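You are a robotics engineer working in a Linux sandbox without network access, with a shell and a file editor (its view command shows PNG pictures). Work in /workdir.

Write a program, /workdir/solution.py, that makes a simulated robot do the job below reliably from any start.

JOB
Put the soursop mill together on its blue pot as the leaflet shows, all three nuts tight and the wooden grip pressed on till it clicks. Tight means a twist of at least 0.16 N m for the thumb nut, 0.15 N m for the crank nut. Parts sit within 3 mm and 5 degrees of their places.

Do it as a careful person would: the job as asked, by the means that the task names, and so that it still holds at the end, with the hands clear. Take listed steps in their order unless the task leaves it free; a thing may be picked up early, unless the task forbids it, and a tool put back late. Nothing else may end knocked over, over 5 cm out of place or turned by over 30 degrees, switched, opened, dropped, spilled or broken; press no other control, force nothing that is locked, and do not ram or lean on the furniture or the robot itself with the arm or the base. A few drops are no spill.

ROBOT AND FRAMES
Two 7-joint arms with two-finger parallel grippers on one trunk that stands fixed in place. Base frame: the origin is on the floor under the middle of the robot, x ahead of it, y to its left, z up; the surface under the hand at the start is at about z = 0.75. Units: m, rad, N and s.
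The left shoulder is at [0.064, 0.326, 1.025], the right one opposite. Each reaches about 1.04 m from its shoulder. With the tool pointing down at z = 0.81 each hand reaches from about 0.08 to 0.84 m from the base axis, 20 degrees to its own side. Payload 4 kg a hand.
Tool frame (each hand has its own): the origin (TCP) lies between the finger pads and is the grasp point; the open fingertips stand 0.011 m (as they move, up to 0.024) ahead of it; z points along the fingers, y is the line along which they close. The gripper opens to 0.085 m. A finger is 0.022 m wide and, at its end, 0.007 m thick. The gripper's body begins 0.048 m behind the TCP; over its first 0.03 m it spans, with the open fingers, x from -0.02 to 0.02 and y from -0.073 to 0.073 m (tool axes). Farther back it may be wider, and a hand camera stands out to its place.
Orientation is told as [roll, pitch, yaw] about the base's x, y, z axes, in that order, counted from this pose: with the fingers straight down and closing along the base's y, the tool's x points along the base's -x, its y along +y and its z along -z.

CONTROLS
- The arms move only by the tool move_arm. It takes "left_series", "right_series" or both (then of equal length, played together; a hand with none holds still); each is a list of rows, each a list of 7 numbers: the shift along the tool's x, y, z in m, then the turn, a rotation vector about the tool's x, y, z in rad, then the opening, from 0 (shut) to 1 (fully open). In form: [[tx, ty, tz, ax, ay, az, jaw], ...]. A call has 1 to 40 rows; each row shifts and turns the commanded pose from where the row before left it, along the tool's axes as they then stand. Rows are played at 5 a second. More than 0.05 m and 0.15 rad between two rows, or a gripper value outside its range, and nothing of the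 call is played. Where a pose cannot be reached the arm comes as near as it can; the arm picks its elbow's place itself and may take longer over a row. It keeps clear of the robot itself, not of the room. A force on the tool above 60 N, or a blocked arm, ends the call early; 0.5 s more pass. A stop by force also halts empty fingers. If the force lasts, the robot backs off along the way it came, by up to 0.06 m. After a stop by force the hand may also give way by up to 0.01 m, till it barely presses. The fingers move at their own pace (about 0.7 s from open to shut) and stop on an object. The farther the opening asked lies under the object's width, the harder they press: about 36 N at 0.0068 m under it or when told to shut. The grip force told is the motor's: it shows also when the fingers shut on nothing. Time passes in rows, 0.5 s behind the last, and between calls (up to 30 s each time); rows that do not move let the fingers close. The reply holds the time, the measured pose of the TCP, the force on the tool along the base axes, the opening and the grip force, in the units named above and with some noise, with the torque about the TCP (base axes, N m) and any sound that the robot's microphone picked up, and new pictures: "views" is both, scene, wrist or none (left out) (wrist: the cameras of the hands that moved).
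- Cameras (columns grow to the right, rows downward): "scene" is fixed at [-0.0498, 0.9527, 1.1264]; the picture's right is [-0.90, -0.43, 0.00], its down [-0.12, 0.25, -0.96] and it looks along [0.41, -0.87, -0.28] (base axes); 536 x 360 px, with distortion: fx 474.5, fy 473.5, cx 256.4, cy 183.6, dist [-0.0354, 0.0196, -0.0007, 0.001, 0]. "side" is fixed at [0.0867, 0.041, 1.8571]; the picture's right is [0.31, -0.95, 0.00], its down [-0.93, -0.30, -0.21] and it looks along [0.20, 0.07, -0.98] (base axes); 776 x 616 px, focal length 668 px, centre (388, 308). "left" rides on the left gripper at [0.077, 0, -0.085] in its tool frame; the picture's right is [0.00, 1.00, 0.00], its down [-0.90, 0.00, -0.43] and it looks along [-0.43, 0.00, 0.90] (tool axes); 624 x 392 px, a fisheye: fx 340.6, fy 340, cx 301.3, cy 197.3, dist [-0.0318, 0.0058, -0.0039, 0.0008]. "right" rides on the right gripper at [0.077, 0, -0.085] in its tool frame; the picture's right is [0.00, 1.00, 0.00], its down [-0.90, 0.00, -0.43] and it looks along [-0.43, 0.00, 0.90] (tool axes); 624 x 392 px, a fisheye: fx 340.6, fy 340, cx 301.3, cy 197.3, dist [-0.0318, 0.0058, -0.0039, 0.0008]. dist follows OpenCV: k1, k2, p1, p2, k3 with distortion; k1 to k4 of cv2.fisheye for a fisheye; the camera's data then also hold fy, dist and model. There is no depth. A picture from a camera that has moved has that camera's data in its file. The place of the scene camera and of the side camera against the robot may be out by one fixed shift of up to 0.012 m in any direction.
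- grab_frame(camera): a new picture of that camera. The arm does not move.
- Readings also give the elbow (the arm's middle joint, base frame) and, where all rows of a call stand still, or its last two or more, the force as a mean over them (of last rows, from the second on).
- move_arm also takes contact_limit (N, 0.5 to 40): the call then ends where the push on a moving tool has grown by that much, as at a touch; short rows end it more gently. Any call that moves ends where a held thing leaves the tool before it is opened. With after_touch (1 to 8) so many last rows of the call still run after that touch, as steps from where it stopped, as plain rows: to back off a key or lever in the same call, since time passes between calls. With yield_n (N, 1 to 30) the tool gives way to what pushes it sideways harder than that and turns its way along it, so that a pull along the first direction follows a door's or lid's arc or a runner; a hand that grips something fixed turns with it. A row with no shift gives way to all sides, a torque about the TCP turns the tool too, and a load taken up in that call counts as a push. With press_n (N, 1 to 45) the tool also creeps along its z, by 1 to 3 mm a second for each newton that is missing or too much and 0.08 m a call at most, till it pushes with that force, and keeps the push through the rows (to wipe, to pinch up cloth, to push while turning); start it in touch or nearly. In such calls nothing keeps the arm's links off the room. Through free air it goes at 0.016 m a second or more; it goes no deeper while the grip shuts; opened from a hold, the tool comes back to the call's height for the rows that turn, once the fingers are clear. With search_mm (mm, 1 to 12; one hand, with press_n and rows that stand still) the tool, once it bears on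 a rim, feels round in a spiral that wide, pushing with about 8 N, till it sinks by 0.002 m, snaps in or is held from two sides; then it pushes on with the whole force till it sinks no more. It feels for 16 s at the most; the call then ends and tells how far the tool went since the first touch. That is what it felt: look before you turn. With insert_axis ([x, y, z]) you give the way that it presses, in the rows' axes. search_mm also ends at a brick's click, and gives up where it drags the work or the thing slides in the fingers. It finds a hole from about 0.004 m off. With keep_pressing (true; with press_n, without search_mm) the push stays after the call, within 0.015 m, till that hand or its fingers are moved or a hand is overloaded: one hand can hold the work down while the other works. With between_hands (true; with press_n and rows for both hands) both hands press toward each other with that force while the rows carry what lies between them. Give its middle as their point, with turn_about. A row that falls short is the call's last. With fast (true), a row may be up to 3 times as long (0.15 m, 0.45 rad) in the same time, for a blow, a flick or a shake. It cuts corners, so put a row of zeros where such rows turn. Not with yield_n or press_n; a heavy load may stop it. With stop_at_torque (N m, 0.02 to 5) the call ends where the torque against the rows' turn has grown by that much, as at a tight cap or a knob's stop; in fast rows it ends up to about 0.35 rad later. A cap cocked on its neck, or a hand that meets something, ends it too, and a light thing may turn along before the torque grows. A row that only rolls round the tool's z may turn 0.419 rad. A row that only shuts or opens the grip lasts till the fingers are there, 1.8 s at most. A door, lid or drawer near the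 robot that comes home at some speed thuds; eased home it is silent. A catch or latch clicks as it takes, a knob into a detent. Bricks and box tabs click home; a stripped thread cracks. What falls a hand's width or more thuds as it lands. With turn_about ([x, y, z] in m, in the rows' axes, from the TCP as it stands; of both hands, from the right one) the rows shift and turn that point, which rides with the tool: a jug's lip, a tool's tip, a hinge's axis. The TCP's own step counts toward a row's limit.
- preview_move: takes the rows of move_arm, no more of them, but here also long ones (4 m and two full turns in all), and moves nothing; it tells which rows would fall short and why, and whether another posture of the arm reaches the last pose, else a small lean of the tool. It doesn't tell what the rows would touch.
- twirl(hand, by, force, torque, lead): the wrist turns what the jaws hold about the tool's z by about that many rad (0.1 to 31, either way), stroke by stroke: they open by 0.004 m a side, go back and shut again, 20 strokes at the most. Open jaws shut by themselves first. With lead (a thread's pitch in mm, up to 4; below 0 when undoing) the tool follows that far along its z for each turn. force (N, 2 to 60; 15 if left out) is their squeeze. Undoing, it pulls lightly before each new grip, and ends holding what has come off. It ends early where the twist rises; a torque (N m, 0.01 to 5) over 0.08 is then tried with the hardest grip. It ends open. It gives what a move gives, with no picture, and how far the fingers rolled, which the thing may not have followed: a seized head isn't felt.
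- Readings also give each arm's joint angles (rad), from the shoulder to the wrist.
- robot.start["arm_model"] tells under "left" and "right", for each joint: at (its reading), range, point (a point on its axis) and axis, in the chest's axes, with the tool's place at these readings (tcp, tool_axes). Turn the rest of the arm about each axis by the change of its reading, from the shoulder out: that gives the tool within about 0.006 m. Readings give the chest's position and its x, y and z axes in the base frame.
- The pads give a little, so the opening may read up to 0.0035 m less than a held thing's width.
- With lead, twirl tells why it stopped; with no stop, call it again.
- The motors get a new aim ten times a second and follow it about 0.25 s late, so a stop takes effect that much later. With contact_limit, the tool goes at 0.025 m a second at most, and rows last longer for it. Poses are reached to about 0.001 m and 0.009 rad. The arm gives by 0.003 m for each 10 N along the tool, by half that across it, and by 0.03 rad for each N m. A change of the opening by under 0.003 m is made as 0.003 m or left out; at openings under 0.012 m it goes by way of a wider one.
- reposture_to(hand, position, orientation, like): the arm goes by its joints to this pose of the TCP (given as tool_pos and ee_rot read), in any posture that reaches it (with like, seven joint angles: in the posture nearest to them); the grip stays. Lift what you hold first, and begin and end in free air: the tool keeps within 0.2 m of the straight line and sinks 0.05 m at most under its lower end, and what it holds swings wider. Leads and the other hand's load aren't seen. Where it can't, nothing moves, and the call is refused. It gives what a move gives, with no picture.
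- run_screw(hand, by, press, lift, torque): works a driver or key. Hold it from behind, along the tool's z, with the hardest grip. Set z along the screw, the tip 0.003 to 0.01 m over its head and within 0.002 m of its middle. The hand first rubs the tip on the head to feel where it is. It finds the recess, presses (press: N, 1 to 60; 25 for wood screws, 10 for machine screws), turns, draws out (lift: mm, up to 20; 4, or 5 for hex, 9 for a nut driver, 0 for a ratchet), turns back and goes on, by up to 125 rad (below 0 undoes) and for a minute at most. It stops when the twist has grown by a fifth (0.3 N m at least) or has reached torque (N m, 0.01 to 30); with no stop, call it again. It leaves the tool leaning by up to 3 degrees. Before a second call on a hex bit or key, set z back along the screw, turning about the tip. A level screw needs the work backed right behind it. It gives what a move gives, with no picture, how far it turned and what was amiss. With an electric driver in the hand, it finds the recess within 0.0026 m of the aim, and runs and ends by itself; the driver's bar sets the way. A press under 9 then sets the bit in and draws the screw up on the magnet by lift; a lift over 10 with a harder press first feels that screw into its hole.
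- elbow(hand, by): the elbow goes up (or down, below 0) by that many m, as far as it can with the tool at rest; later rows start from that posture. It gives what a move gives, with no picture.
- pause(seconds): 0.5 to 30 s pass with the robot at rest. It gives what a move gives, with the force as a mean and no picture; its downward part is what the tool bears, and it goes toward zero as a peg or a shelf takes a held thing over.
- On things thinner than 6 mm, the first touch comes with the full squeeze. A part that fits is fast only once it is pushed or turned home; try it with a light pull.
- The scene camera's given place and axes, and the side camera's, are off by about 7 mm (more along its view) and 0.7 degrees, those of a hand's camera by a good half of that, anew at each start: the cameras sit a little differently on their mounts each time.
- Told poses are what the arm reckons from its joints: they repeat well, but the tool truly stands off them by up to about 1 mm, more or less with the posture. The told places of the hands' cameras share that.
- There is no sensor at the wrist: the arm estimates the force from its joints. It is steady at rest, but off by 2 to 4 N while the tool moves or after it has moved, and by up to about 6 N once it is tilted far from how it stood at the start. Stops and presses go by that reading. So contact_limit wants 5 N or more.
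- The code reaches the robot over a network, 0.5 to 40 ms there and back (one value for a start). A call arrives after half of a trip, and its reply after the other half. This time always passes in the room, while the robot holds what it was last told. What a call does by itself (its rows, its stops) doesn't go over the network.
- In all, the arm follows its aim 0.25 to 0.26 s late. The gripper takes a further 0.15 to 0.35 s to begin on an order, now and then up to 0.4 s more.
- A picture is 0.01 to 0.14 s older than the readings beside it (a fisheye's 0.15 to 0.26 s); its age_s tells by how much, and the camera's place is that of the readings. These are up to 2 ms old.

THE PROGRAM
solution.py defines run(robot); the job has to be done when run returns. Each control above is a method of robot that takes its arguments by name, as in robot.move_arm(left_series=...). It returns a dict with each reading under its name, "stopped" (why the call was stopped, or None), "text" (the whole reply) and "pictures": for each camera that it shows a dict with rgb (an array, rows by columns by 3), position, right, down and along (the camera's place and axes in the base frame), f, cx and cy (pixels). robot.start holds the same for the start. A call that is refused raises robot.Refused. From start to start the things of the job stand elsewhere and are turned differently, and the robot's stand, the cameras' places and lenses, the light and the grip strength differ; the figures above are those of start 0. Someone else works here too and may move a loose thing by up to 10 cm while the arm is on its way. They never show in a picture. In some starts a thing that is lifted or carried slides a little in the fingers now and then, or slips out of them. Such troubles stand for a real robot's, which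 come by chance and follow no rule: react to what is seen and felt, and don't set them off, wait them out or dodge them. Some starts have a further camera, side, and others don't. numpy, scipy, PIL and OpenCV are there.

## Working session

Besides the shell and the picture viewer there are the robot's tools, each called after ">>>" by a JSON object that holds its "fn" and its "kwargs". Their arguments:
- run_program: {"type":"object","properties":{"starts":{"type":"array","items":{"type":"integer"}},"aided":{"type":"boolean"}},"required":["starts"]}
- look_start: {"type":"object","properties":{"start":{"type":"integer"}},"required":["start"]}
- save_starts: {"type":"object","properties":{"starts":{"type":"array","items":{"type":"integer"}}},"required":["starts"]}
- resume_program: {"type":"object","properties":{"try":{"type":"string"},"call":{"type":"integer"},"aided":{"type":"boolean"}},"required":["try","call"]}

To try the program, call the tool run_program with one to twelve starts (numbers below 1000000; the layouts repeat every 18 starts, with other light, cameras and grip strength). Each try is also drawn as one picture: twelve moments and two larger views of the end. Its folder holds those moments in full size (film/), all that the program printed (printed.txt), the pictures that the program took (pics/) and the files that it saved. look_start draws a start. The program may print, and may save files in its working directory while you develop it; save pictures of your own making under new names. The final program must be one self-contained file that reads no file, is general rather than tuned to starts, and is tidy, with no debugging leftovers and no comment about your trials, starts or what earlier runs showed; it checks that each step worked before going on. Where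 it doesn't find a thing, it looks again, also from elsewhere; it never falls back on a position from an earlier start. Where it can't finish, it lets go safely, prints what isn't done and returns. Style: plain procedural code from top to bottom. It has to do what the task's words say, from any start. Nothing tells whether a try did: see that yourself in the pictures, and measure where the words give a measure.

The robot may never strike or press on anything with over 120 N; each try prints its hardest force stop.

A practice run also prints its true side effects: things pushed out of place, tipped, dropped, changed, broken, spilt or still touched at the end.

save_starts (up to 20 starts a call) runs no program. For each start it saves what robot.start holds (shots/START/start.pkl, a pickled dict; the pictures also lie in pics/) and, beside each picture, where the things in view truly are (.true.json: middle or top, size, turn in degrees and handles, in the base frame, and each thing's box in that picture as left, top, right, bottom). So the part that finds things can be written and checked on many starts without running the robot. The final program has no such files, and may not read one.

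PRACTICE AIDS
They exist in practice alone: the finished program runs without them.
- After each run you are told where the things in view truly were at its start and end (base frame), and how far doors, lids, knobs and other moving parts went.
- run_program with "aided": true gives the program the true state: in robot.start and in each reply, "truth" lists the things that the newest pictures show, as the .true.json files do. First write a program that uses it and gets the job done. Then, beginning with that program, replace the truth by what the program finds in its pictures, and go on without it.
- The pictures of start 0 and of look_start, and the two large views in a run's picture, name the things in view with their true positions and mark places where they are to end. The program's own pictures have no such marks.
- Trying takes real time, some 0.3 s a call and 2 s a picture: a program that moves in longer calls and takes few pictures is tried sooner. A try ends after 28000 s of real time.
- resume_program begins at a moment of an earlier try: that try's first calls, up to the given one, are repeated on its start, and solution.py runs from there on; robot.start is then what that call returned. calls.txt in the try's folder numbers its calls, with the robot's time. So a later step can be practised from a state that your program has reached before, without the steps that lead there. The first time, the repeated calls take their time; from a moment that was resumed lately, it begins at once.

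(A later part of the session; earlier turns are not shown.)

>>> {"fn": "run_program", "kwargs": {"starts": [54,55,56,68,69,70,71,75,76,80,81,84], "aided": true}}

```text
start 54: the program ran to its end; ended at 1902 s after 825 calls; force stops 0; side effects: none; picture: runs/038_start54/film.png
truly, at the start (base frame, m): enamel catch pot middle [0.479, 0.113, 0.785], turned 172.0 degrees; mill hopper middle [0.494, 0.443, 0.799], turned -99.0 degrees; sieve disc middle [0.292, 0.277, 0.768], turned 52.0 degrees; red paddle rotor middle [0.551, -0.277, 0.808], turned -111.0 degrees; coil spring middle [0.558, -0.181, 0.769], turned 8.0 degrees; brass bush middle [0.425, -0.328, 0.763], turned -13.0 degrees; bridge bar middle [0.306, -0.209, 0.771], turned -90.0 degrees; crank arm middle [0.422, -0.274, 0.773], turned 82.0 degrees; thumb nut middle [0.463, 0.287, 0.766], turned -164.0 degrees; thumb nut middle [0.358, 0.509, 0.766], turned 67.0 degrees; crank nut middle [0.318, -0.064, 0.762], turned -164.0 degrees; wooden crank grip middle [0.524, -0.142, 0.771], turned -150.0 degrees; soursop mill parts board middle [0.416, -0.21, 0.764], turned -90.0 degrees; soursop mill parts board middle [0.428, 0.373, 0.754], turned -96.0 degrees; soursop mill leaflet middle [0.742, 0.043, 0.883], turned -84.0 degrees
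truly, at the end (base frame, m): enamel catch pot middle [0.481, 0.113, 0.785], turned 171.0 degrees; mill hopper middle [0.481, 0.113, 0.841], turned -107.0 degrees; sieve disc middle [0.482, 0.112, 0.814], turned 44.0 degrees; red paddle rotor middle [0.482, 0.112, 0.861], turned -108.0 degrees; coil spring middle [0.482, 0.112, 0.845], turned 5.0 degrees; brass bush middle [0.482, 0.112, 0.861], turned 49.0 degrees; bridge bar middle [0.481, 0.112, 0.869], turned -107.0 degrees; crank arm middle [0.491, 0.14, 0.904], turned 72.0 degrees; thumb nut middle [0.508, 0.199, 0.88], turned -176.0 degrees; thumb nut middle [0.455, 0.027, 0.88], turned 44.0 degrees; crank nut middle [0.482, 0.114, 0.911], turned 124.0 degrees; wooden crank grip middle [0.499, 0.167, 0.922], turned -28.0 degrees; soursop mill parts board middle [0.428, 0.373, 0.754], turned -96.0 degrees; soursop mill parts board middle [0.416, -0.21, 0.764], turned -90.0 degrees
The mill is together.

start 55: the program ran to its end; ended at 631 s after 362 calls; force stops 0; side effects: none; picture: runs/038_start55/film.png
truly, at the start (base frame, m): enamel catch pot middle [0.512, 0.049, 0.785], turned 8.0 degrees; mill hopper middle [0.547, 0.44, 0.799], turned -109.0 degrees; sieve disc middle [0.365, 0.286, 0.768], turned -91.0 degrees; red paddle rotor middle [0.606, -0.364, 0.802], turned -133.0 degrees; coil spring middle [0.546, -0.188, 0.769], turned 45.0 degrees; brass bush middle [0.262, -0.316, 0.761], turned 104.0 degrees; bridge bar middle [0.307, -0.275, 0.771], turned -85.0 degrees; crank arm middle [0.308, -0.109, 0.76], turned -5.0 degrees; thumb nut middle [0.48, 0.258, 0.766], turned -156.0 degrees; thumb nut middle [0.299, 0.385, 0.761], turned 153.0 degrees; crank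 nut middle [0.403, -0.122, 0.764], turned 154.0 degrees; wooden crank grip middle [0.529, -0.136, 0.771], turned -119.0 degrees; soursop mill parts board middle [0.416, -0.265, 0.764], turned -85.0 degrees; soursop mill leaflet middle [0.745, 0.083, 0.883], turned -92.0 degrees; soursop mill parts board middle [0.462, 0.344, 0.754], turned -91.0 degrees
truly, at the end (base frame, m): enamel catch pot middle [0.51, 0.05, 0.785], turned 8.0 degrees; mill hopper middle [0.509, 0.051, 0.846], turned 72.0 degrees; sieve disc middle [0.365, 0.286, 0.768], turned -91.0 degrees; red paddle rotor middle [0.606, -0.365, 0.802], turned -133.0 degrees; coil spring middle [0.546, -0.188, 0.769], turned 45.0 degrees; brass bush middle [0.262, -0.316, 0.761], turned 104.0 degrees; bridge bar middle [0.307, -0.275, 0.771], turned -85.0 degrees; crank arm middle [0.308, -0.109, 0.76], turned -5.0 degrees; thumb nut middle [0.48, 0.258, 0.766], turned -156.0 degrees; thumb nut middle [0.299, 0.385, 0.761], turned 153.0 degrees; crank nut middle [0.403, -0.122, 0.764], turned 154.0 degrees; wooden crank grip middle [0.477, -0.151, 0.779], turned -172.0 degrees; soursop mill parts board middle [0.416, -0.265, 0.764], turned -85.0 degrees; soursop mill parts board middle [0.462, 0.344, 0.754], turned -91.0 degrees
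Trouble: there is no way to take the hopper.
Trouble: there is no way to take the hopper.
Trouble: there is no way to take the hopper.
Trouble: there is no way to take the hopper.
Trouble: there is no way to take the hopper.
Trouble: there is no way to take the hopper.
Trouble: there is no way to take the hopper.
Not done: hopper, sieve, rotor, spring, bush, bar, first thumb nut, second thumb nut, crank, crank nut, grip.

start 56: the program ran to its end; ended at 1982 s after 865 calls; force stops 0; side effects: none; picture: runs/038_start56/film.png
truly, at the start (base frame, m): enamel catch pot middle [0.589, 0.036, 0.785], turned 135.0 degrees; mill hopper middle [0.587, 0.354, 0.799], turned -89.0 degrees; sieve disc middle [0.418, 0.242, 0.768], turned 107.0 degrees; red paddle rotor middle [0.68, -0.358, 0.804], turned 107.0 degrees; coil spring middle [0.678, -0.229, 0.769], turned 125.0 degrees; brass bush middle [0.557, -0.218, 0.763], turned -63.0 degrees; bridge bar middle [0.415, -0.262, 0.771], turned -90.0 degrees; crank arm middle [0.597, -0.207, 0.773], turned -121.0 degrees; thumb nut middle [0.382, 0.436, 0.766], turned 30.0 degrees; thumb nut middle [0.449, 0.471, 0.766], turned -119.0 degrees; crank nut middle [0.665, -0.142, 0.767], turned -121.0 degrees; wooden crank grip middle [0.578, -0.442, 0.763], turned 146.0 degrees; soursop mill parts board middle [0.525, -0.262, 0.764], turned -90.0 degrees; soursop mill parts board middle [0.527, 0.353, 0.754], turned -89.0 degrees; soursop mill leaflet middle [0.838, 0.011, 0.883], turned -97.0 degrees
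truly, at the end (base frame, m): enamel catch pot middle [0.591, 0.035, 0.785], turned 132.0 degrees; mill hopper middle [0.592, 0.034, 0.841], turned 63.0 degrees; sieve disc middle [0.592, 0.033, 0.814], turned 93.0 degrees; red paddle rotor middle [0.592, 0.033, 0.861], turned 62.0 degrees; coil spring middle [0.592, 0.033, 0.845], turned 106.0 degrees; brass bush middle [0.591, 0.034, 0.861], turned -66.0 degrees; bridge bar middle [0.591, 0.034, 0.869], turned 62.0 degrees; crank arm middle [0.605, 0.059, 0.905], turned 62.0 degrees; thumb nut middle [0.55, -0.046, 0.88], turned 6.0 degrees; thumb nut middle [0.633, 0.114, 0.88], turned -136.0 degrees; crank nut middle [0.592, 0.034, 0.911], turned -158.0 degrees; wooden crank grip middle [0.618, 0.084, 0.922], turned -124.0 degrees; soursop mill parts board middle [0.525, -0.262, 0.764], turned -90.0 degrees
The mill is together.

start 68: the program ran to its end; ended at 1897 s after 824 calls; force stops 0; side effects: none; picture: runs/038_start68/film.png
truly, at the start (base frame, m): enamel catch pot middle [0.496, 0.053, 0.785], turned -63.0 degrees; mill hopper middle [0.551, 0.284, 0.799], turned 165.0 degrees; sieve disc middle [0.335, 0.28, 0.768], turned 154.0 degrees; red paddle rotor middle [0.528, -0.403, 0.809], turned 127.0 degrees; coil spring middle [0.344, -0.347, 0.769], turned -169.0 degrees; brass bush middle [0.428, -0.347, 0.763], turned -79.0 degrees; bridge bar middle [0.382, -0.293, 0.771], turned -85.0 degrees; crank arm middle [0.622, -0.254, 0.773], turned -172.0 degrees; thumb nut middle [0.4, 0.471, 0.766], turned -63.0 degrees; thumb nut middle [0.314, 0.442, 0.761], turned -116.0 degrees; crank nut middle [0.577, -0.156, 0.767], turned 167.0 degrees; wooden crank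 grip middle [0.628, -0.335, 0.771], turned 153.0 degrees; soursop mill parts board middle [0.492, -0.284, 0.764], turned -85.0 degrees; soursop mill parts board middle [0.478, 0.357, 0.754], turned -90.0 degrees; soursop mill leaflet middle [0.801, 0.012, 0.883], turned -94.0 degrees
truly, at the end (base frame, m): enamel catch pot middle [0.493, 0.054, 0.785], turned -65.0 degrees; mill hopper middle [0.494, 0.053, 0.841], turned 65.0 degrees; sieve disc middle [0.494, 0.052, 0.814], turned 140.0 degrees; red paddle rotor middle [0.494, 0.054, 0.861], turned 66.0 degrees; coil spring middle [0.495, 0.053, 0.845], turned -171.0 degrees; brass bush middle [0.494, 0.054, 0.861], turned -86.0 degrees; bridge bar middle [0.494, 0.054, 0.869], turned 65.0 degrees; crank arm middle [0.507, 0.081, 0.904], turned 65.0 degrees; thumb nut middle [0.532, 0.135, 0.88], turned -94.0 degrees; thumb nut middle [0.455, -0.028, 0.88], turned -147.0 degrees; crank nut middle [0.495, 0.056, 0.911], turned 130.0 degrees; wooden crank grip middle [0.519, 0.107, 0.921], turned 130.0 degrees; soursop mill parts board middle [0.492, -0.284, 0.764], turned -85.0 degrees; soursop mill parts board middle [0.478, 0.357, 0.754], turned -90.0 degrees
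The mill is together.

start 69: the program ran to its end; ended at 2675 s after 1291 calls; force stops 0; side effects: none; picture: runs/038_start69/film.png
truly, at the start (base frame, m): enamel catch pot middle [0.567, -0.018, 0.785], turned -180.0 degrees; mill hopper middle [0.516, 0.365, 0.799], turned -103.0 degrees; sieve disc middle [0.373, 0.101, 0.767], turned 110.0 degrees; red paddle rotor middle [0.634, -0.455, 0.8], turned 82.0 degrees; coil spring middle [0.459, -0.246, 0.758], turned -180.0 degrees; brass bush middle [0.607, -0.262, 0.76], turned 142.0 degrees; bridge bar middle [0.342, -0.397, 0.771], turned -89.0 degrees; crank arm middle [0.598, -0.296, 0.773], turned 29.0 degrees; thumb nut middle [0.375, 0.368, 0.766], turned -144.0 degrees; thumb nut middle [0.356, 0.318, 0.766], turned 79.0 degrees; crank nut middle [0.478, -0.389, 0.767], turned 98.0 degrees; wooden crank grip middle [0.426, -0.475, 0.771], turned -61.0 degrees; soursop mill parts board middle [0.452, -0.396, 0.764], turned -89.0 degrees; soursop mill parts board middle [0.509, 0.251, 0.754], turned -86.0 degrees; soursop mill leaflet middle [0.793, -0.039, 0.883], turned -90.0 degrees
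truly, at the end (base frame, m): enamel catch pot middle [0.568, -0.019, 0.785], turned 180.0 degrees; mill hopper middle [0.57, -0.019, 0.841], turned 65.0 degrees; sieve disc middle [0.57, -0.02, 0.814], turned 98.0 degrees; red paddle rotor middle [0.57, -0.018, 0.861], turned 65.0 degrees; coil spring middle [0.57, -0.019, 0.845], turned 170.0 degrees; brass bush middle [0.57, -0.018, 0.861], turned 126.0 degrees; bridge bar middle [0.57, -0.019, 0.869], turned 65.0 degrees; crank arm middle [0.583, 0.008, 0.904], turned 64.0 degrees; thumb nut middle [0.532, -0.1, 0.88], turned -165.0 degrees; thumb nut middle [0.608, 0.063, 0.88], turned 62.0 degrees; crank nut middle [0.571, -0.017, 0.911], turned 57.0 degrees; wooden crank grip middle [0.595, 0.034, 0.921], turned 33.0 degrees; soursop mill parts board middle [0.452, -0.396, 0.764], turned -89.0 degrees
Trouble: the hopper slipped out of the fingers.
Trouble: the fingers missed the spring.
Trouble: the fingers missed the spring.
Trouble: the fingers missed the spring.
Trouble: the spring slipped out of the fingers.
Trouble: the bush slipped out of the fingers.
The mill is together.

start 70: the program ran to its end; ended at 3072 s after 1518 calls; force stops 0; side effects: none; picture: runs/038_start70/film.png
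truly, at the start (base frame, m): enamel catch pot middle [0.588, 0.017, 0.785], turned -125.0 degrees; mill hopper middle [0.654, 0.338, 0.799], turned -36.0 degrees; sieve disc middle [0.43, 0.227, 0.768], turned -90.0 degrees; red paddle rotor middle [0.672, -0.454, 0.809], turned -62.0 degrees; coil spring middle [0.466, -0.292, 0.769], turned -62.0 degrees; brass bush middle [0.401, -0.168, 0.755], turned -118.0 degrees; bridge bar middle [0.419, -0.328, 0.771], turned -91.0 degrees; crank arm middle [0.343, -0.398, 0.76], turned -90.0 degrees; thumb nut middle [0.418, 0.431, 0.761], turned 33.0 degrees; thumb nut middle [0.402, 0.322, 0.766], turned 57.0 degrees; crank nut middle [0.527, -0.242, 0.767], turned -110.0 degrees; wooden crank grip middle [0.633, -0.246, 0.771], turned 100.0 degrees; soursop mill parts board middle [0.529, -0.33, 0.764], turned -91.0 degrees; soursop mill parts board middle [0.525, 0.287, 0.754], turned -90.0 degrees
truly, at the end (base frame, m): enamel catch pot middle [0.583, 0.019, 0.785], turned -128.0 degrees; mill hopper middle [0.584, 0.018, 0.841], turned -117.0 degrees; sieve disc middle [0.584, 0.017, 0.814], turned -99.0 degrees; red paddle rotor middle [0.584, 0.018, 0.861], turned -117.0 degrees; coil spring middle [0.584, 0.018, 0.845], turned -117.0 degrees; brass bush middle [0.584, 0.019, 0.861], turned 159.0 degrees; bridge bar middle [0.584, 0.018, 0.869], turned -117.0 degrees; crank arm middle [0.597, 0.044, 0.904], turned 63.0 degrees; thumb nut middle [0.624, 0.099, 0.88], turned 41.0 degrees; thumb nut middle [0.543, -0.062, 0.88], turned 53.0 degrees; crank nut middle [0.585, 0.02, 0.911], turned -143.0 degrees; wooden crank grip middle [0.61, 0.07, 0.922], turned 103.0 degrees; soursop mill parts board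 middle [0.529, -0.33, 0.764], turned -91.0 degrees
Trouble: the crank could not be taken upright.
Trouble: the crank could not be taken upright.
Trouble: the crank could not be taken upright.
Trouble: the crank slipped out of the fingers.
The mill is together.

start 71: the program ran to its end; ended at 2167 s after 976 calls; force stops 0; side effects: none; picture: runs/038_start71/film.png
truly, at the start (base frame, m): enamel catch pot middle [0.638, 0.036, 0.785], turned 10.0 degrees; mill hopper middle [0.665, 0.459, 0.799], turned -27.0 degrees; sieve disc middle [0.443, 0.245, 0.768], turned 130.0 degrees; red paddle rotor middle [0.72, -0.296, 0.809], turned -174.0 degrees; coil spring middle [0.586, -0.294, 0.769], turned 4.0 degrees; brass bush middle [0.647, -0.241, 0.763], turned -169.0 degrees; bridge bar middle [0.48, -0.303, 0.771], turned -81.0 degrees; crank arm middle [0.591, -0.203, 0.776], turned 31.0 degrees; thumb nut middle [0.496, 0.47, 0.766], turned 45.0 degrees; thumb nut middle [0.504, 0.419, 0.766], turned 69.0 degrees; crank nut middle [0.711, -0.179, 0.767], turned -19.0 degrees; wooden crank grip middle [0.61, -0.353, 0.771], turned -171.0 degrees; soursop mill parts board middle [0.584, 0.352, 0.754], turned -86.0 degrees; soursop mill parts board middle [0.589, -0.286, 0.764], turned -81.0 degrees; soursop mill leaflet middle [0.872, 0.106, 0.883], turned -88.0 degrees
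truly, at the end (base frame, m): enamel catch pot middle [0.638, 0.036, 0.785], turned 8.0 degrees; mill hopper middle [0.639, 0.035, 0.841], turned -116.0 degrees; sieve disc middle [0.639, 0.034, 0.814], turned 123.0 degrees; red paddle rotor middle [0.639, 0.035, 0.861], turned -116.0 degrees; coil spring middle [0.639, 0.034, 0.845], turned -79.0 degrees; brass bush middle [0.639, 0.035, 0.861], turned 166.0 degrees; bridge bar middle [0.638, 0.034, 0.869], turned 64.0 degrees; crank arm middle [0.651, 0.061, 0.904], turned 63.0 degrees; thumb nut middle [0.678, 0.116, 0.88], turned 10.0 degrees; thumb nut middle [0.599, -0.046, 0.88], turned -13.0 degrees; crank nut middle [0.639, 0.036, 0.911], turned -49.0 degrees; wooden crank grip middle [0.664, 0.086, 0.922], turned -142.0 degrees
The mill is together.

start 75: the program ran to its end; ended at 2092 s after 930 calls; force stops 0; side effects: none; picture: runs/038_start75/film.png
truly, at the start (base frame, m): enamel catch pot middle [0.501, 0.085, 0.785], turned -171.0 degrees; mill hopper middle [0.542, 0.379, 0.799], turned -93.0 degrees; sieve disc middle [0.345, 0.332, 0.768], turned -159.0 degrees; red paddle rotor middle [0.617, -0.138, 0.809], turned 171.0 degrees; coil spring middle [0.435, -0.294, 0.769], turned 66.0 degrees; brass bush middle [0.393, -0.119, 0.755], turned -49.0 degrees; bridge bar middle [0.376, -0.291, 0.771], turned -84.0 degrees; crank arm middle [0.641, -0.334, 0.773], turned -119.0 degrees; thumb nut middle [0.427, 0.468, 0.766], turned 4.0 degrees; thumb nut middle [0.375, 0.482, 0.766], turned 59.0 degrees; crank nut middle [0.313, -0.253, 0.762], turned -96.0 degrees; wooden crank grip middle [0.415, -0.255, 0.771], turned 115.0 degrees; soursop mill parts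 board middle [0.486, -0.28, 0.764], turned -84.0 degrees; soursop mill parts board middle [0.482, 0.381, 0.754], turned -93.0 degrees; soursop mill leaflet middle [0.797, 0.12, 0.883], turned -86.0 degrees
truly, at the end (base frame, m): enamel catch pot middle [0.497, 0.087, 0.785], turned -173.0 degrees; mill hopper middle [0.498, 0.086, 0.841], turned -120.0 degrees; sieve disc middle [0.498, 0.085, 0.814], turned -180.0 degrees; red paddle rotor middle [0.498, 0.086, 0.861], turned 63.0 degrees; coil spring middle [0.498, 0.086, 0.845], turned 67.0 degrees; brass bush middle [0.498, 0.086, 0.861], turned -64.0 degrees; bridge bar middle [0.498, 0.086, 0.869], turned 60.0 degrees; crank arm middle [0.513, 0.112, 0.904], turned 60.0 degrees; thumb nut middle [0.454, 0.008, 0.88], turned -8.0 degrees; thumb nut middle [0.543, 0.164, 0.88], turned 40.0 degrees; crank nut middle [0.499, 0.088, 0.911], turned -143.0 degrees; wooden crank grip middle [0.527, 0.136, 0.921], turned -172.0 degrees; soursop mill parts board middle [0.486, -0.28, 0.764], turned -84.0 degrees; soursop mill parts board middle [0.482, 0.381, 0.754], turned -93.0 degrees
Trouble: the bar slipped out of the fingers.
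The mill is together.

start 76: the program ran to its end; ended at 2098 s after 948 calls; force stops 0; side effects: none; picture: runs/038_start76/film.png
truly, at the start (base frame, m): enamel catch pot middle [0.49, 0.031, 0.785], turned 93.0 degrees; mill hopper middle [0.506, 0.289, 0.799], turned 6.0 degrees; sieve disc middle [0.307, 0.255, 0.768], turned -22.0 degrees; red paddle rotor middle [0.481, -0.295, 0.809], turned 12.0 degrees; coil spring middle [0.578, -0.252, 0.769], turned -89.0 degrees; brass bush middle [0.309, -0.404, 0.76], turned -16.0 degrees; bridge bar middle [0.314, -0.263, 0.771], turned -88.0 degrees; crank arm middle [0.56, -0.123, 0.773], turned -77.0 degrees; thumb nut middle [0.394, 0.482, 0.761], turned -18.0 degrees; thumb nut middle [0.31, 0.42, 0.766], turned 168.0 degrees; crank nut middle [0.449, -0.131, 0.767], turned 39.0 degrees; wooden crank grip middle [0.27, -0.159, 0.771], turned 86.0 degrees; soursop mill parts board middle [0.424, -0.259, 0.764], turned -88.0 degrees; soursop mill parts board middle [0.424, 0.339, 0.754], turned -90.0 degrees; soursop mill leaflet middle [0.744, 0.065, 0.883], turned -88.0 degrees
truly, at the end (base frame, m): enamel catch pot middle [0.489, 0.03, 0.785], turned 93.0 degrees; mill hopper middle [0.49, 0.031, 0.841], turned -121.0 degrees; sieve disc middle [0.489, 0.031, 0.814], turned -32.0 degrees; red paddle rotor middle [0.489, 0.032, 0.861], turned 61.0 degrees; coil spring middle [0.489, 0.032, 0.845], turned -98.0 degrees; brass bush middle [0.49, 0.032, 0.861], turned 60.0 degrees; bridge bar middle [0.49, 0.032, 0.869], turned 59.0 degrees; crank arm middle [0.504, 0.057, 0.904], turned 58.0 degrees; thumb nut middle [0.444, -0.046, 0.88], turned 42.0 degrees;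 thumb nut middle [0.536, 0.109, 0.88], turned 140.0 degrees; crank nut middle [0.49, 0.034, 0.911], turned 47.0 degrees; wooden crank grip middle [0.519, 0.082, 0.921], turned 105.0 degrees; soursop mill parts board middle [0.424, -0.259, 0.764], turned -88.0 degrees; soursop mill parts board middle [0.424, 0.339, 0.754], turned -90.0 degrees
The mill is together.

start 80: the program ran to its end; ended at 3967 s after 2054 calls; force stops 0; side effects: none; picture: runs/038_start80/film.png
truly, at the start (base frame, m): enamel catch pot middle [0.557, 0.14, 0.785], turned 15.0 degrees; mill hopper middle [0.581, 0.379, 0.799], turned 90.0 degrees; sieve disc middle [0.332, 0.252, 0.765], turned 135.0 degrees; red paddle rotor middle [0.608, -0.381, 0.8], turned -3.0 degrees; coil spring middle [0.407, -0.069, 0.761], turned -178.0 degrees; brass bush middle [0.486, -0.319, 0.763], turned -109.0 degrees; bridge bar middle [0.367, -0.235, 0.771], turned -87.0 degrees; crank arm middle [0.46, -0.279, 0.768], turned 23.0 degrees; thumb nut middle [0.353, 0.476, 0.762], turned 96.0 degrees; thumb nut middle [0.438, 0.513, 0.766], turned 21.0 degrees; crank nut middle [0.587, -0.109, 0.767], turned 179.0 degrees; wooden crank grip middle [0.619, -0.229, 0.771], turned 36.0 degrees; soursop mill parts board middle [0.476, -0.228, 0.764], turned -87.0 degrees; soursop mill parts board middle [0.51, 0.407, 0.754], turned -95.0 degrees; soursop mill leaflet middle [0.802, 0.001, 0.883], turned -91.0 degrees
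truly, at the end (base frame, m): enamel catch pot middle [0.559, 0.141, 0.785], turned 14.0 degrees; mill hopper middle [0.56, 0.141, 0.841], turned 78.0 degrees; sieve disc middle [0.561, 0.141, 0.814], turned 131.0 degrees; red paddle rotor middle [0.561, 0.142, 0.861], turned 86.0 degrees; coil spring middle [0.561, 0.142, 0.845], turned 103.0 degrees; brass bush middle [0.561, 0.143, 0.861], turned -176.0 degrees; bridge bar middle [0.56, 0.142, 0.869], turned -102.0 degrees; crank arm middle [0.564, 0.172, 0.902], turned 86.0 degrees; thumb nut middle [0.541, 0.053, 0.88], turned 82.0 degrees; thumb nut middle [0.579, 0.229, 0.88], turned 8.0 degrees; crank nut middle [0.536, -0.116, 0.767], turned 178.0 degrees; wooden crank grip middle [0.583, -0.2, 0.779], turned 1.0 degrees; soursop mill parts board middle [0.477, -0.228, 0.764], turned -87.0 degrees; soursop mill parts board middle [0.51, 0.407, 0.754], turned -95.0 degrees
Trouble: the crank nut could not be taken upright.
Trouble: the crank nut could not be taken upright.
Trouble: the crank nut could not be taken upright.
Trouble: the crank nut could not be taken upright.
Trouble: the crank nut could not be taken upright.
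Trouble: the crank nut could not be taken upright.
Trouble: the crank nut could not be taken upright.
Trouble: the crank nut could not be taken upright.
Not done: crank nut, grip.

start 81: the program ran to its end; ended at 1955 s after 859 calls; force stops 0; side effects: none; picture: runs/038_start81/film.png
truly, at the start (base frame, m): enamel catch pot middle [0.379, 0.042, 0.785], turned 157.0 degrees; mill hopper middle [0.568, 0.404, 0.799], turned -16.0 degrees; sieve disc middle [0.319, 0.271, 0.768], turned -16.0 degrees; red paddle rotor middle [0.418, -0.432, 0.801], turned -28.0 degrees; coil spring middle [0.574, -0.152, 0.769], turned 140.0 degrees; brass bush middle [0.362, -0.402, 0.759], turned 180.0 degrees; bridge bar middle [0.315, -0.251, 0.771], turned -98.0 degrees; crank arm middle [0.44, -0.125, 0.772], turned 56.0 degrees; thumb nut middle [0.302, 0.381, 0.766], turned 62.0 degrees; thumb nut middle [0.36, 0.48, 0.761], turned 31.0 degrees; crank nut middle [0.55, -0.259, 0.767], turned -41.0 degrees; wooden crank grip middle [0.424, -0.266, 0.771], turned -156.0 degrees; soursop mill parts board middle [0.424, -0.266, 0.764], turned -98.0 degrees; soursop mill parts board middle [0.444, 0.335, 0.754], turned -90.0 degrees; soursop mill leaflet middle [0.751, 0.006, 0.883], turned -95.0 degrees
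truly, at the end (base frame, m): enamel catch pot middle [0.373, 0.045, 0.785], turned 153.0 degrees; mill hopper middle [0.374, 0.046, 0.841], turned 55.0 degrees; sieve disc middle [0.373, 0.045, 0.814], turned -23.0 degrees; red paddle rotor middle [0.373, 0.046, 0.861], turned -124.0 degrees; coil spring middle [0.373, 0.046, 0.845], turned 131.0 degrees; brass bush middle [0.374, 0.046, 0.861], turned 114.0 degrees; bridge bar middle [0.374, 0.046, 0.869], turned -125.0 degrees; crank arm middle [0.39, 0.07, 0.904], turned 54.0 degrees; thumb nut middle [0.426, 0.119, 0.88], turned 41.0 degrees; thumb nut middle [0.321, -0.027, 0.88], turned -134.0 degrees; crank nut middle [0.374, 0.048, 0.911], turned -88.0 degrees; wooden crank grip middle [0.407, 0.093, 0.921], turned -9.0 degrees; soursop mill parts board middle [0.424, -0.266, 0.764], turned -98.0 degrees; soursop mill parts board middle [0.444, 0.335, 0.754], turned -90.0 degrees
The mill is together.

start 84: the program ran to its end; ended at 1911 s after 835 calls; force stops 0; side effects: none; picture: runs/038_start84/film.png
truly, at the start (base frame, m): enamel catch pot middle [0.397, 0.047, 0.785], turned 156.0 degrees; mill hopper middle [0.516, 0.377, 0.799], turned -73.0 degrees; sieve disc middle [0.302, 0.259, 0.768], turned 43.0 degrees; red paddle rotor middle [0.44, -0.382, 0.805], turned -107.0 degrees; coil spring middle [0.441, -0.271, 0.769], turned 135.0 degrees; brass bush middle [0.27, -0.175, 0.763], turned -67.0 degrees; bridge bar middle [0.319, -0.253, 0.771], turned -85.0 degrees; crank arm middle [0.42, -0.168, 0.773], turned 101.0 degrees; thumb nut middle [0.316, 0.475, 0.766], turned 16.0 degrees; thumb nut middle [0.337, 0.421, 0.766], turned -145.0 degrees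; crank nut middle [0.277, -0.11, 0.762], turned 56.0 degrees; wooden crank grip middle [0.539, -0.274, 0.771], turned 128.0 degrees; soursop mill parts board middle [0.428, -0.242, 0.764], turned -85.0 degrees; soursop mill parts board middle [0.439, 0.35, 0.754], turned -88.0 degrees; soursop mill leaflet middle [0.736, 0.021, 0.883], turned -88.0 degrees
truly, at the end (base frame, m): enamel catch pot middle [0.395, 0.049, 0.785], turned 155.0 degrees; mill hopper middle [0.395, 0.048, 0.841], turned -123.0 degrees; sieve disc middle [0.395, 0.047, 0.814], turned 48.0 degrees; red paddle rotor middle [0.395, 0.049, 0.861], turned -124.0 degrees; coil spring middle [0.395, 0.048, 0.845], turned 108.0 degrees; brass bush middle [0.395, 0.049, 0.861], turned -91.0 degrees; bridge bar middle [0.395, 0.049, 0.869], turned 57.0 degrees; crank arm middle [0.411, 0.074, 0.904], turned 56.0 degrees; thumb nut middle [0.444, 0.124, 0.88], turned 1.0 degrees; thumb nut middle [0.346, -0.027, 0.88], turned -164.0 degrees; crank nut middle [0.396, 0.051, 0.911], turned 122.0 degrees; wooden crank grip middle [0.427, 0.097, 0.921], turned -31.0 degrees; soursop mill parts board middle [0.428, -0.242, 0.764], turned -85.0 degrees; soursop mill parts board middle [0.439, 0.35, 0.754], turned -88.0 degrees
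The mill is together.
```

```bash
cd /workdir; cut -c1-200 runs/038_start55/log.txt | sed -n '/hopper real/,$p' | grep -v "move_arm" | head -32; python3 tmp/sum.py 038_start80 crank_nut | cut -c1-420; python3 tmp/sum.py 038_start70 crank:; python3 tmp/sum.py 038_start69 hopper spring bush
```

```text
[104 188s] CHECKPOINT 104_hopper real 465 cpu 61 rss 263
[117 213s]   fit rim [111, 114, 117] [511.3  48.6 750.3] tilt 0.0@-154 yaw 0.0 d [-0.  -0.1  0.1] m [0.66 0.61 0.62] 
[117 213s] onseat hopper score 0.10 off [-1.7 -0.   0.4] tilt 0.3 yaw 100.8 seat [511.3  48.6 800.3] tilt 0.0@0 yaw 72.4 TRUE-ME [ 37.5 391.6 -43. ] tilt 0 yaw -109.0
[126 226s]   recognise hopper [120, 123, 126] 0.54 [546.4 439.7 758.4] tilt 0.0@-102 yaw 71.3 TRUE-ME [ 0.6  0.3 -0.7] tilt 0 yaw -109.0
[126 226s] take left hopper lean 27 tooltilt 27 cost 0.0 room 20
[130 236s]   fit hopper [130] [546.3 439.4 758.3] tilt 0.0@155 yaw 71.4 d [-0.1 -0.3 -0.1] m [0.46] TRUE-ME [ 0.7  0.6 -0.6] tilt 0 yaw -109.0
[135 241s]   inhand hopper 135 score 0.40 px 7.1 d [ 1.  -0.8  0.8] [ 0.5 -0.3  1.3]
[138 245s]   taken pinch 3.6 now 3.6 off plan [-0.21  0.    0.09]
[140 248s] REFUSED reposture_to it found no way there; nothing moved
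[141 254s] REFUSED reposture_to it found no way there; nothing moved
[141 254s] REFUSED reposture_to it found no way there; nothing moved
[141 254s] REFUSED reposture_to it found no way there; nothing moved
[141 254s] REFUSED reposture_to it found no way there; nothing moved
[147 264s]   inhand hopper 147 score 0.30 px 6.6 d [-0.2  1.   2.4] [-0.5 -0.5  0.5]
[150 271s]   lower hopper short 4.0 [511.7  48.6] F [ 1.9  0.3 -3.9]
[154 276s]   lower hopper short 3.4 [510.6  49.7] F [ 0.6 -0.6 -3.5]
[158 280s] CHECKPOINT 158_hopper real 563 cpu 67 rss 263
[168 303s]   fit hopper [162, 165, 168] [506.4  52.1 800.6] tilt 0.0@72 yaw -107.9 d [-4.9  3.5  0.3] m [0.31 0.33 0.26] TRUE-ME [ 2.6 -1.1  4.2] tilt 3 yaw 72.0
[168 303s]   fit ears [162, 165, 168] [506.8  51.9 800.5] tilt 0.0@74 yaw -107.1 d [ 0.4 -0.2 -0.1] m [0.32 0.23 0.13] 
[168 303s] onseat hopper score 0.54 off [ 0.3 -0.   4. ] tilt 2.9 yaw 71.7 seat [506.4  52.1 800.6] tilt 0.0@0 yaw 72.4 TRUE-ME [ 0.5 -0.   0.2] tilt 3 yaw 72.0
[177 316s]   recognise hopper [171, 174, 177] 0.55 [506.5  52.2 804.8] tilt 3.0@-30 yaw 71.7 TRUE-ME [ 0.6 -0.1 -0. ] tilt 3 yaw 72.0
[177 316s] PRINT Trouble: there is no way to take the hopper.
[179 322s] CHECKPOINT 179_hopper real 600 cpu 72 rss 263
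[188 335s]   fit rim [182, 185, 188] [511.3  49.6 750.6] tilt 0.0@87 yaw 0.6 d [ 4.9 -2.5  0. ] m [0.1  0.12 0.05] 
[188 335s] FIND MILL
[206 366s] PRINT Trouble: there is no way to take the hopper.
[208 372s] CHECKPOINT 208_hopper real 647 cpu 78 rss 263
[217 385s]   fit rim [211, 214, 217] [511.3  49.9 750.6] tilt 0.0@87 yaw 0.6 d [ 4.9 -2.2  0. ] m [0.1  0.12 0.05] 
[217 385s] FIND MILL
[235 417s] PRINT Trouble: there is no way to take the hopper.
[237 423s] CHECKPOINT 237_hopper real 697 cpu 84 rss 263
[246 436s]   fit rim [240, 243, 246] [511.1  49.7 750.6] tilt 0.0@86 yaw 0.6 d [ 4.7 -2.4  0. ] m [0.09 0.12 0.05] 
038_start80
 670_crank_nut: S0.18 R.61 take689 down 6.0 R.59 take721 down 6.0 R.59 take753 down 5.8 R.57 take785 down 5.9 R.58 take817 down 6.0 <839 the crank nut could not be taken upright.> |841 S0.17 R.59 take862 down 5.9 R.58 take894 down 5.5 R.60 take926 down 6.4 R.59 take958 down 6.0 R.59 take990 down 5.7 <1012 the crank nut could not be taken upright.> |1014 S0.18 R.57 take1035 down 6.2 R.57 take1067 down 6.1 R.62 take109
038_start70
 591_crank: S0.15 R.63t91 take611/L90 down h0.3/1 6.7 R.54t90(e3) take643/L90 down h0.3/1 5.0 R.51t90(e3) take675/L90 down h0.3/1 4.8 R.53t90 take707/L90 down h0.3/1 6.0 R.54t90(e3) take739/L90 down h0.3/1 4.8 <761 the crank could not be taken upright.> |763 S0.16 R.51t90(e3) take782/L90 down h0.3/1 4.5 R.51t90(e3) take814/L90 down h0.3/2 4.8 R.53t90(e3) take846/L90 down h0.3/1 4.8 R.50t90(e3) take878/L90 down h0.3/1
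038_start69
 112_hopper: S0.10 R.51 take132/L27 <145 the hopper slipped out of the fingers.> |147 S0.08 STOCK R.51 take200/L27 h0.3/3 0.0 |225 S0.55(0.0,-0.0,t0)
 345_spring: S0.20 R.41(e3)(T90) take363 <371 the fingers missed the spring.> |376 S0.20 R.40(e3)(T90) take395 <403 the fingers missed the spring.> |408 S0.22 R.43(e3)(T90) take427 <435 the fingers missed the spring.> |440 S0.21 R.42t90 take462/L60 down REFUSED *479thud <479 the spring slipped out of the fingers.> |481 S0.20 STOCK R.41t90 take537/L45 h0.3/2 down REFUSED REFUSED h0.5/3 6.4 R.40(T180) take576 h0.3/2 h0
 609_bush: S0.32(0.7,-1.6,t1) R.59t34 take628 down 4.9 R.57t34 take660/L15 down 6.5 R.57 take692 <702 the bush slipped out of the fingers.> |704 S0.29(1.4,-0.7,t1) STOCK R.07t90(e75)(T0) STOCK R.59 take802/L15 -0.2 |826 S0.60(0.3,-0.0,t1)
```

```bash
cd /workdir && cat tmp/tn.py; for d in runs/038*; do echo $d; grep -h "STATE\|HELD" $d/log.txt | cut -c1-250 | sed -n '1,3p;$p'; done
```

```text
import sys,glob,pickle,re,numpy as np
def stream(f):
    with open(f,'rb') as h:
        while True:
            try: yield pickle.load(h)
            except EOFError: return
for run in sorted(glob.glob('/workdir/runs/'+sys.argv[1]+'*')):
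    L=[(int(re.match(r'\[(\d+)',l).group(1)),l) for l in open(run+'/log.txt') if '] twirl' in l]
    groups=[]
    for c,l in L:
        if groups and c-groups[-1][-1][0]<6: groups[-1].append((c,l))
        else: groups.append([(c,l)])
    if not groups: continue
    V=[(r['id'][1],r['truth']) for r in stream(run+'/views.pkl')]
    for g in groups:
        hand='left' if "'left'" in g[0][1] else 'right'
        before=[v for v in V if v[0]<g[0][0]][-1]; after=[v for v in V if v[0]>g[-1][0]][:3]
        if not after: continue
        def get(tr,name,near=None):
            c=[t for t in tr or [] if t['name']==name and t['centre'][2]>0.83]
            if near is not None: c=[t for t in c if np.hypot(*(np.array(t['centre'])-near)[:2])<0.02]
            return max(c,key=lambda t:t['centre'][2]) if c else None
        nm='thumb nut' if get(before[1],'crank nut') is None else 'crank nut'; par='mill hopper' if nm=='thumb nut' else 'red paddle rotor'
        n0,p0=get(before[1],nm),get(before[1],par)
        if not n0 or not p0: continue
        for a in after:
            n1,p1=get(a[1],nm,n0['centre']),get(a[1],par)
            if n1 and p1:
                d=((n0['yaw']-p0['yaw'])-(n1['yaw']-p1['yaw'])+180)%360-180
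                rolled=[float(re.search(r'rolled: ([-\d.]+)',l).group(1)) for c,l in g]
                print(run.split('/')[-1],nm,f'turned 2160{d:+.0f}',f'rolled 2160{np.degrees(sum(rolled[:3]))-2160:+.0f} then',np.degrees(rolled[3:]).round(),'hop',p1['yaw']-p0['yaw']); break
runs/038_start54
[615 1363s] STATE crank nut hopper [481, 113, 841] y-107 t0 sieve [481, 113, 814] y45 t0 rotor [481, 113, 861] y-100 t1 crank [487, 142, 902] y80 t6 crank nut [318, -64, 762] y-164 t42
[701 1500s] HELD [408.9 156.  815.8] [408.4 154.7 807.1] [-1.2  0.2 14.1]
[737 1750s] STATE crank nut hopper [481, 113, 841] y-107 t0 sieve [482, 112, 814] y44 t0 rotor [482, 113, 861] y-102 t1 crank [487, 140, 905] y78 t1 crank nut [482, 113, 911] y130 t1
[823 1895s] STATE grip hopper [481, 113, 841] y-107 t0 sieve [482, 112, 814] y44 t0 rotor [482, 112, 861] y-108 t1 crank [491, 140, 904] y72 t1 crank nut [482, 114, 911] y124 t1
runs/038_start55
runs/038_start56
[662 1457s] STATE crank nut hopper [591, 34, 841] y63 t0 sieve [592, 34, 814] y94 t0 rotor [592, 34, 861] y71 t0 crank [602, 61, 903] y71 t6 crank nut [665, -142, 767] y-121 t0
[711 1533s] HELD [526.6  87.8 815.3] [525.9  86.3 806.7] [-2.5 -1.7 10.8]
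[747 1780s] STATE crank nut hopper [592, 34, 841] y63 t0 sieve [593, 33, 814] y93 t0 rotor [592, 34, 861] y72 t1 crank [601, 61, 905] y71 t1 crank nut [592, 35, 911] y-148 t1
[856 1974s] STATE grip hopper [592, 34, 841] y63 t0 sieve [592, 33, 814] y93 t0 rotor [592, 33, 861] y62 t1 crank [605, 59, 905] y62 t1 crank nut [592, 34, 911] y-158 t1
runs/038_start68
[648 1407s] STATE crank nut hopper [494, 54, 841] y65 t0 sieve [495, 54, 814] y140 t0 rotor [495, 54, 861] y70 t0 crank [505, 82, 903] y70 t6 crank nut [577, -156, 767] y167 t0
[698 1485s] HELD [431.8 109.8 816. ] [430.6 108.7 809.3] [ 1.  -0.3 12.4]
[734 1730s] STATE crank nut hopper [494, 54, 841] y65 t0 sieve [495, 53, 814] y139 t0 rotor [495, 54, 861] y68 t1 crank [505, 81, 904] y68 t1 crank nut [495, 55, 911] y133 t1
[822 1889s] STATE grip hopper [494, 53, 841] y65 t0 sieve [494, 52, 814] y140 t0 rotor [494, 54, 861] y66 t3 crank [507, 81, 904] y65 t3 crank nut [495, 56, 911] y130 t3
runs/038_start69
[1088 2142s] STATE crank nut hopper [569, -18, 841] y65 t0 sieve [569, -19, 814] y98 t0 rotor [570, -18, 861] y71 t2 crank [580, 10, 902] y71 t7 crank nut [478, -389, 767] y98 t0
[1138 2224s] HELD [505.2  37.  815.7] [505.4  35.  807.4] [-3.7 -2.  13.3]
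[1174 2471s] STATE crank nut hopper [570, -19, 841] y65 t0 sieve [571, -19, 814] y98 t0 rotor [571, -18, 861] y70 t1 crank [580, 8, 905] y69 t1 crank nut [571, -18, 911] y62 t1
[1286 2666s] STATE grip hopper [570, -19, 841] y65 t0 sieve [570, -20, 814] y98 t0 rotor [570, -18, 861] y65 t2 crank [583, 8, 904] y64 t2 crank nut [571, -17, 911] y57 t2
runs/038_start70
[1343 2597s] STATE crank nut hopper [584, 19, 841] y-116 t0 sieve [583, 20, 814] y-98 t0 rotor [584, 20, 861] y-110 t1 crank [594, 47, 904] y70 t3 crank nut [527, -242, 767] y-110 t0
[1393 2677s] HELD [522.7  72.8 816.8] [522.7  71.3 808.3] [-2.5  0.3 14. ]
[1429 2922s] STATE crank nut hopper [584, 18, 841] y-117 t0 sieve [585, 18, 814] y-99 t0 rotor [585, 18, 861] y-112 t0 crank [595, 44, 905] y67 t0 crank nut [585, 19, 911] y-138 t0
[1514 3063s] STATE grip hopper [584, 18, 841] y-117 t0 sieve [584, 17, 814] y-99 t0 rotor [584, 18, 861] y-117 t2 crank [597, 44, 904] y63 t2 crank nut [585, 20, 911] y-143 t2
runs/038_start71
[770 1637s] STATE crank nut hopper [638, 36, 841] y-116 t0 sieve [638, 35, 814] y122 t0 rotor [639, 35, 861] y-108 t1 crank [648, 63, 902] y72 t6 crank nut [711, -179, 767] y-19 t0
[828 1723s] HELD [573.8  88.4 814.8] [572.5  87.2 804.2] [-5.1  2.3 12.7]
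[864 1963s] STATE crank nut hopper [639, 35, 841] y-116 t0 sieve [640, 35, 814] y122 t0 rotor [640, 35, 861] y-106 t0 crank [647, 62, 905] y73 t0 crank nut [640, 35, 911] y-39 t0
[973 2159s] STATE grip hopper [639, 35, 841] y-116 t0 sieve [639, 34, 814] y123 t0 rotor [639, 35, 861] y-116 t1 crank [651, 61, 904] y63 t1 crank nut [639, 36, 911] y-49 t1
runs/038_start75
[700 1513s] STATE crank nut hopper [499, 86, 841] y-120 t0 sieve [498, 86, 814] y-179 t0 rotor [498, 87, 861] y68 t1 crank [509, 113, 904] y68 t3 crank nut [313, -253, 762] y-96 t42
[782 1642s] HELD [561.7  33.4 814.6] [560.5  30.7 804.1] [-0.2  2.2 14.8]
[818 1884s] STATE crank nut hopper [498, 86, 841] y-120 t0 sieve [497, 87, 814] y-179 t0 rotor [498, 87, 861] y75 t1 crank [507, 114, 905] y72 t1 crank nut [498, 88, 911] y-130 t1
[928 2083s] STATE grip hopper [498, 86, 841] y-120 t0 sieve [498, 85, 814] y-180 t0 rotor [498, 86, 861] y63 t2 crank [513, 112, 904] y60 t2 crank nut [499, 88, 911] y-143 t2
runs/038_start76
[742 1576s] STATE crank nut hopper [489, 30, 841] y-120 t0 sieve [489, 31, 814] y-31 t0 rotor [489, 31, 861] y65 t1 crank [502, 57, 904] y65 t2 crank nut [449, -131, 767] y39 t0
[800 1664s] HELD [546.6 -27.8 814.1] [546.3 -28.8 807.9] [-0.3  0.  11.3]
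[836 1904s] STATE crank nut hopper [490, 31, 841] y-121 t0 sieve [489, 32, 814] y-31 t0 rotor [489, 33, 861] y69 t1 crank [500, 59, 905] y67 t1 crank nut [490, 33, 911] y55 t1
[945 2090s] STATE grip hopper [490, 31, 841] y-121 t0 sieve [489, 31, 814] y-32 t0 rotor [489, 32, 861] y61 t2 crank [504, 57, 904] y58 t2 crank nut [490, 34, 911] y47 t2
runs/038_start80
[679 1459s] STATE crank nut hopper [560, 141, 841] y78 t0 sieve [561, 141, 814] y131 t0 rotor [561, 142, 861] y86 t2 crank [564, 172, 902] y86 t7 crank nut [587, -109, 767] y179 t0
[853 1773s] STATE crank nut hopper [560, 141, 841] y78 t0 sieve [561, 141, 814] y131 t0 rotor [561, 142, 861] y86 t2 crank [564, 172, 902] y86 t7 crank nut [535, -116, 767] y179 t0
[1026 2088s] STATE crank nut hopper [560, 141, 841] y78 t0 sieve [561, 141, 814] y131 t0 rotor [561, 142, 861] y86 t2 crank [564, 172, 902] y86 t7 crank nut [536, -116, 767] y179 t0
[1891 3670s] STATE crank nut hopper [560, 141, 841] y78 t0 sieve [561, 141, 814] y131 t0 rotor [561, 142, 861] y86 t2 crank [564, 172, 902] y86 t7 crank nut [535, -116, 767] y178 t0
runs/038_start81
[682 1466s] STATE crank nut hopper [374, 46, 841] y55 t0 sieve [374, 45, 814] y-23 t0 rotor [374, 46, 861] y-122 t1 crank [390, 71, 902] y58 t7 crank nut [550, -259, 767] y-41 t0
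[735 1550s] HELD [424.1 -16.4 815.4] [423.  -18.  808.7] [ 0.2 -1.6 12.3]
[771 1796s] STATE crank nut hopper [374, 46, 841] y55 t0 sieve [373, 47, 814] y-23 t0 rotor [373, 47, 861] y-113 t1 crank [386, 72, 905] y65 t1 crank nut [374, 47, 911] y-77 t1
[857 1947s] STATE grip hopper [374, 46, 841] y55 t0 sieve [373, 45, 814] y-23 t0 rotor [373, 46, 861] y-124 t2 crank [390, 70, 904] y54 t2 crank nut [374, 48, 911] y-88 t2
runs/038_start84
[622 1378s] STATE crank nut hopper [395, 49, 841] y-123 t0 sieve [395, 49, 814] y48 t0 rotor [395, 50, 861] y-119 t1 crank [410, 76, 902] y61 t8 crank nut [277, -110, 762] y56 t42
[710 1516s] HELD [344.1 110.  815.4] [342.3 109.1 806.2] [-2.2  1.  15.2]
[746 1758s] STATE crank nut hopper [395, 48, 841] y-123 t0 sieve [396, 48, 814] y48 t0 rotor [396, 49, 861] y-119 t2 crank [408, 74, 905] y61 t2 crank nut [395, 50, 911] y127 t2
[832 1904s] STATE grip hopper [395, 48, 841] y-123 t0 sieve [395, 47, 814] y48 t0 rotor [395, 49, 861] y-124 t2 crank [411, 74, 904] y56 t2 crank nut [396, 51, 911] y122 t2
```

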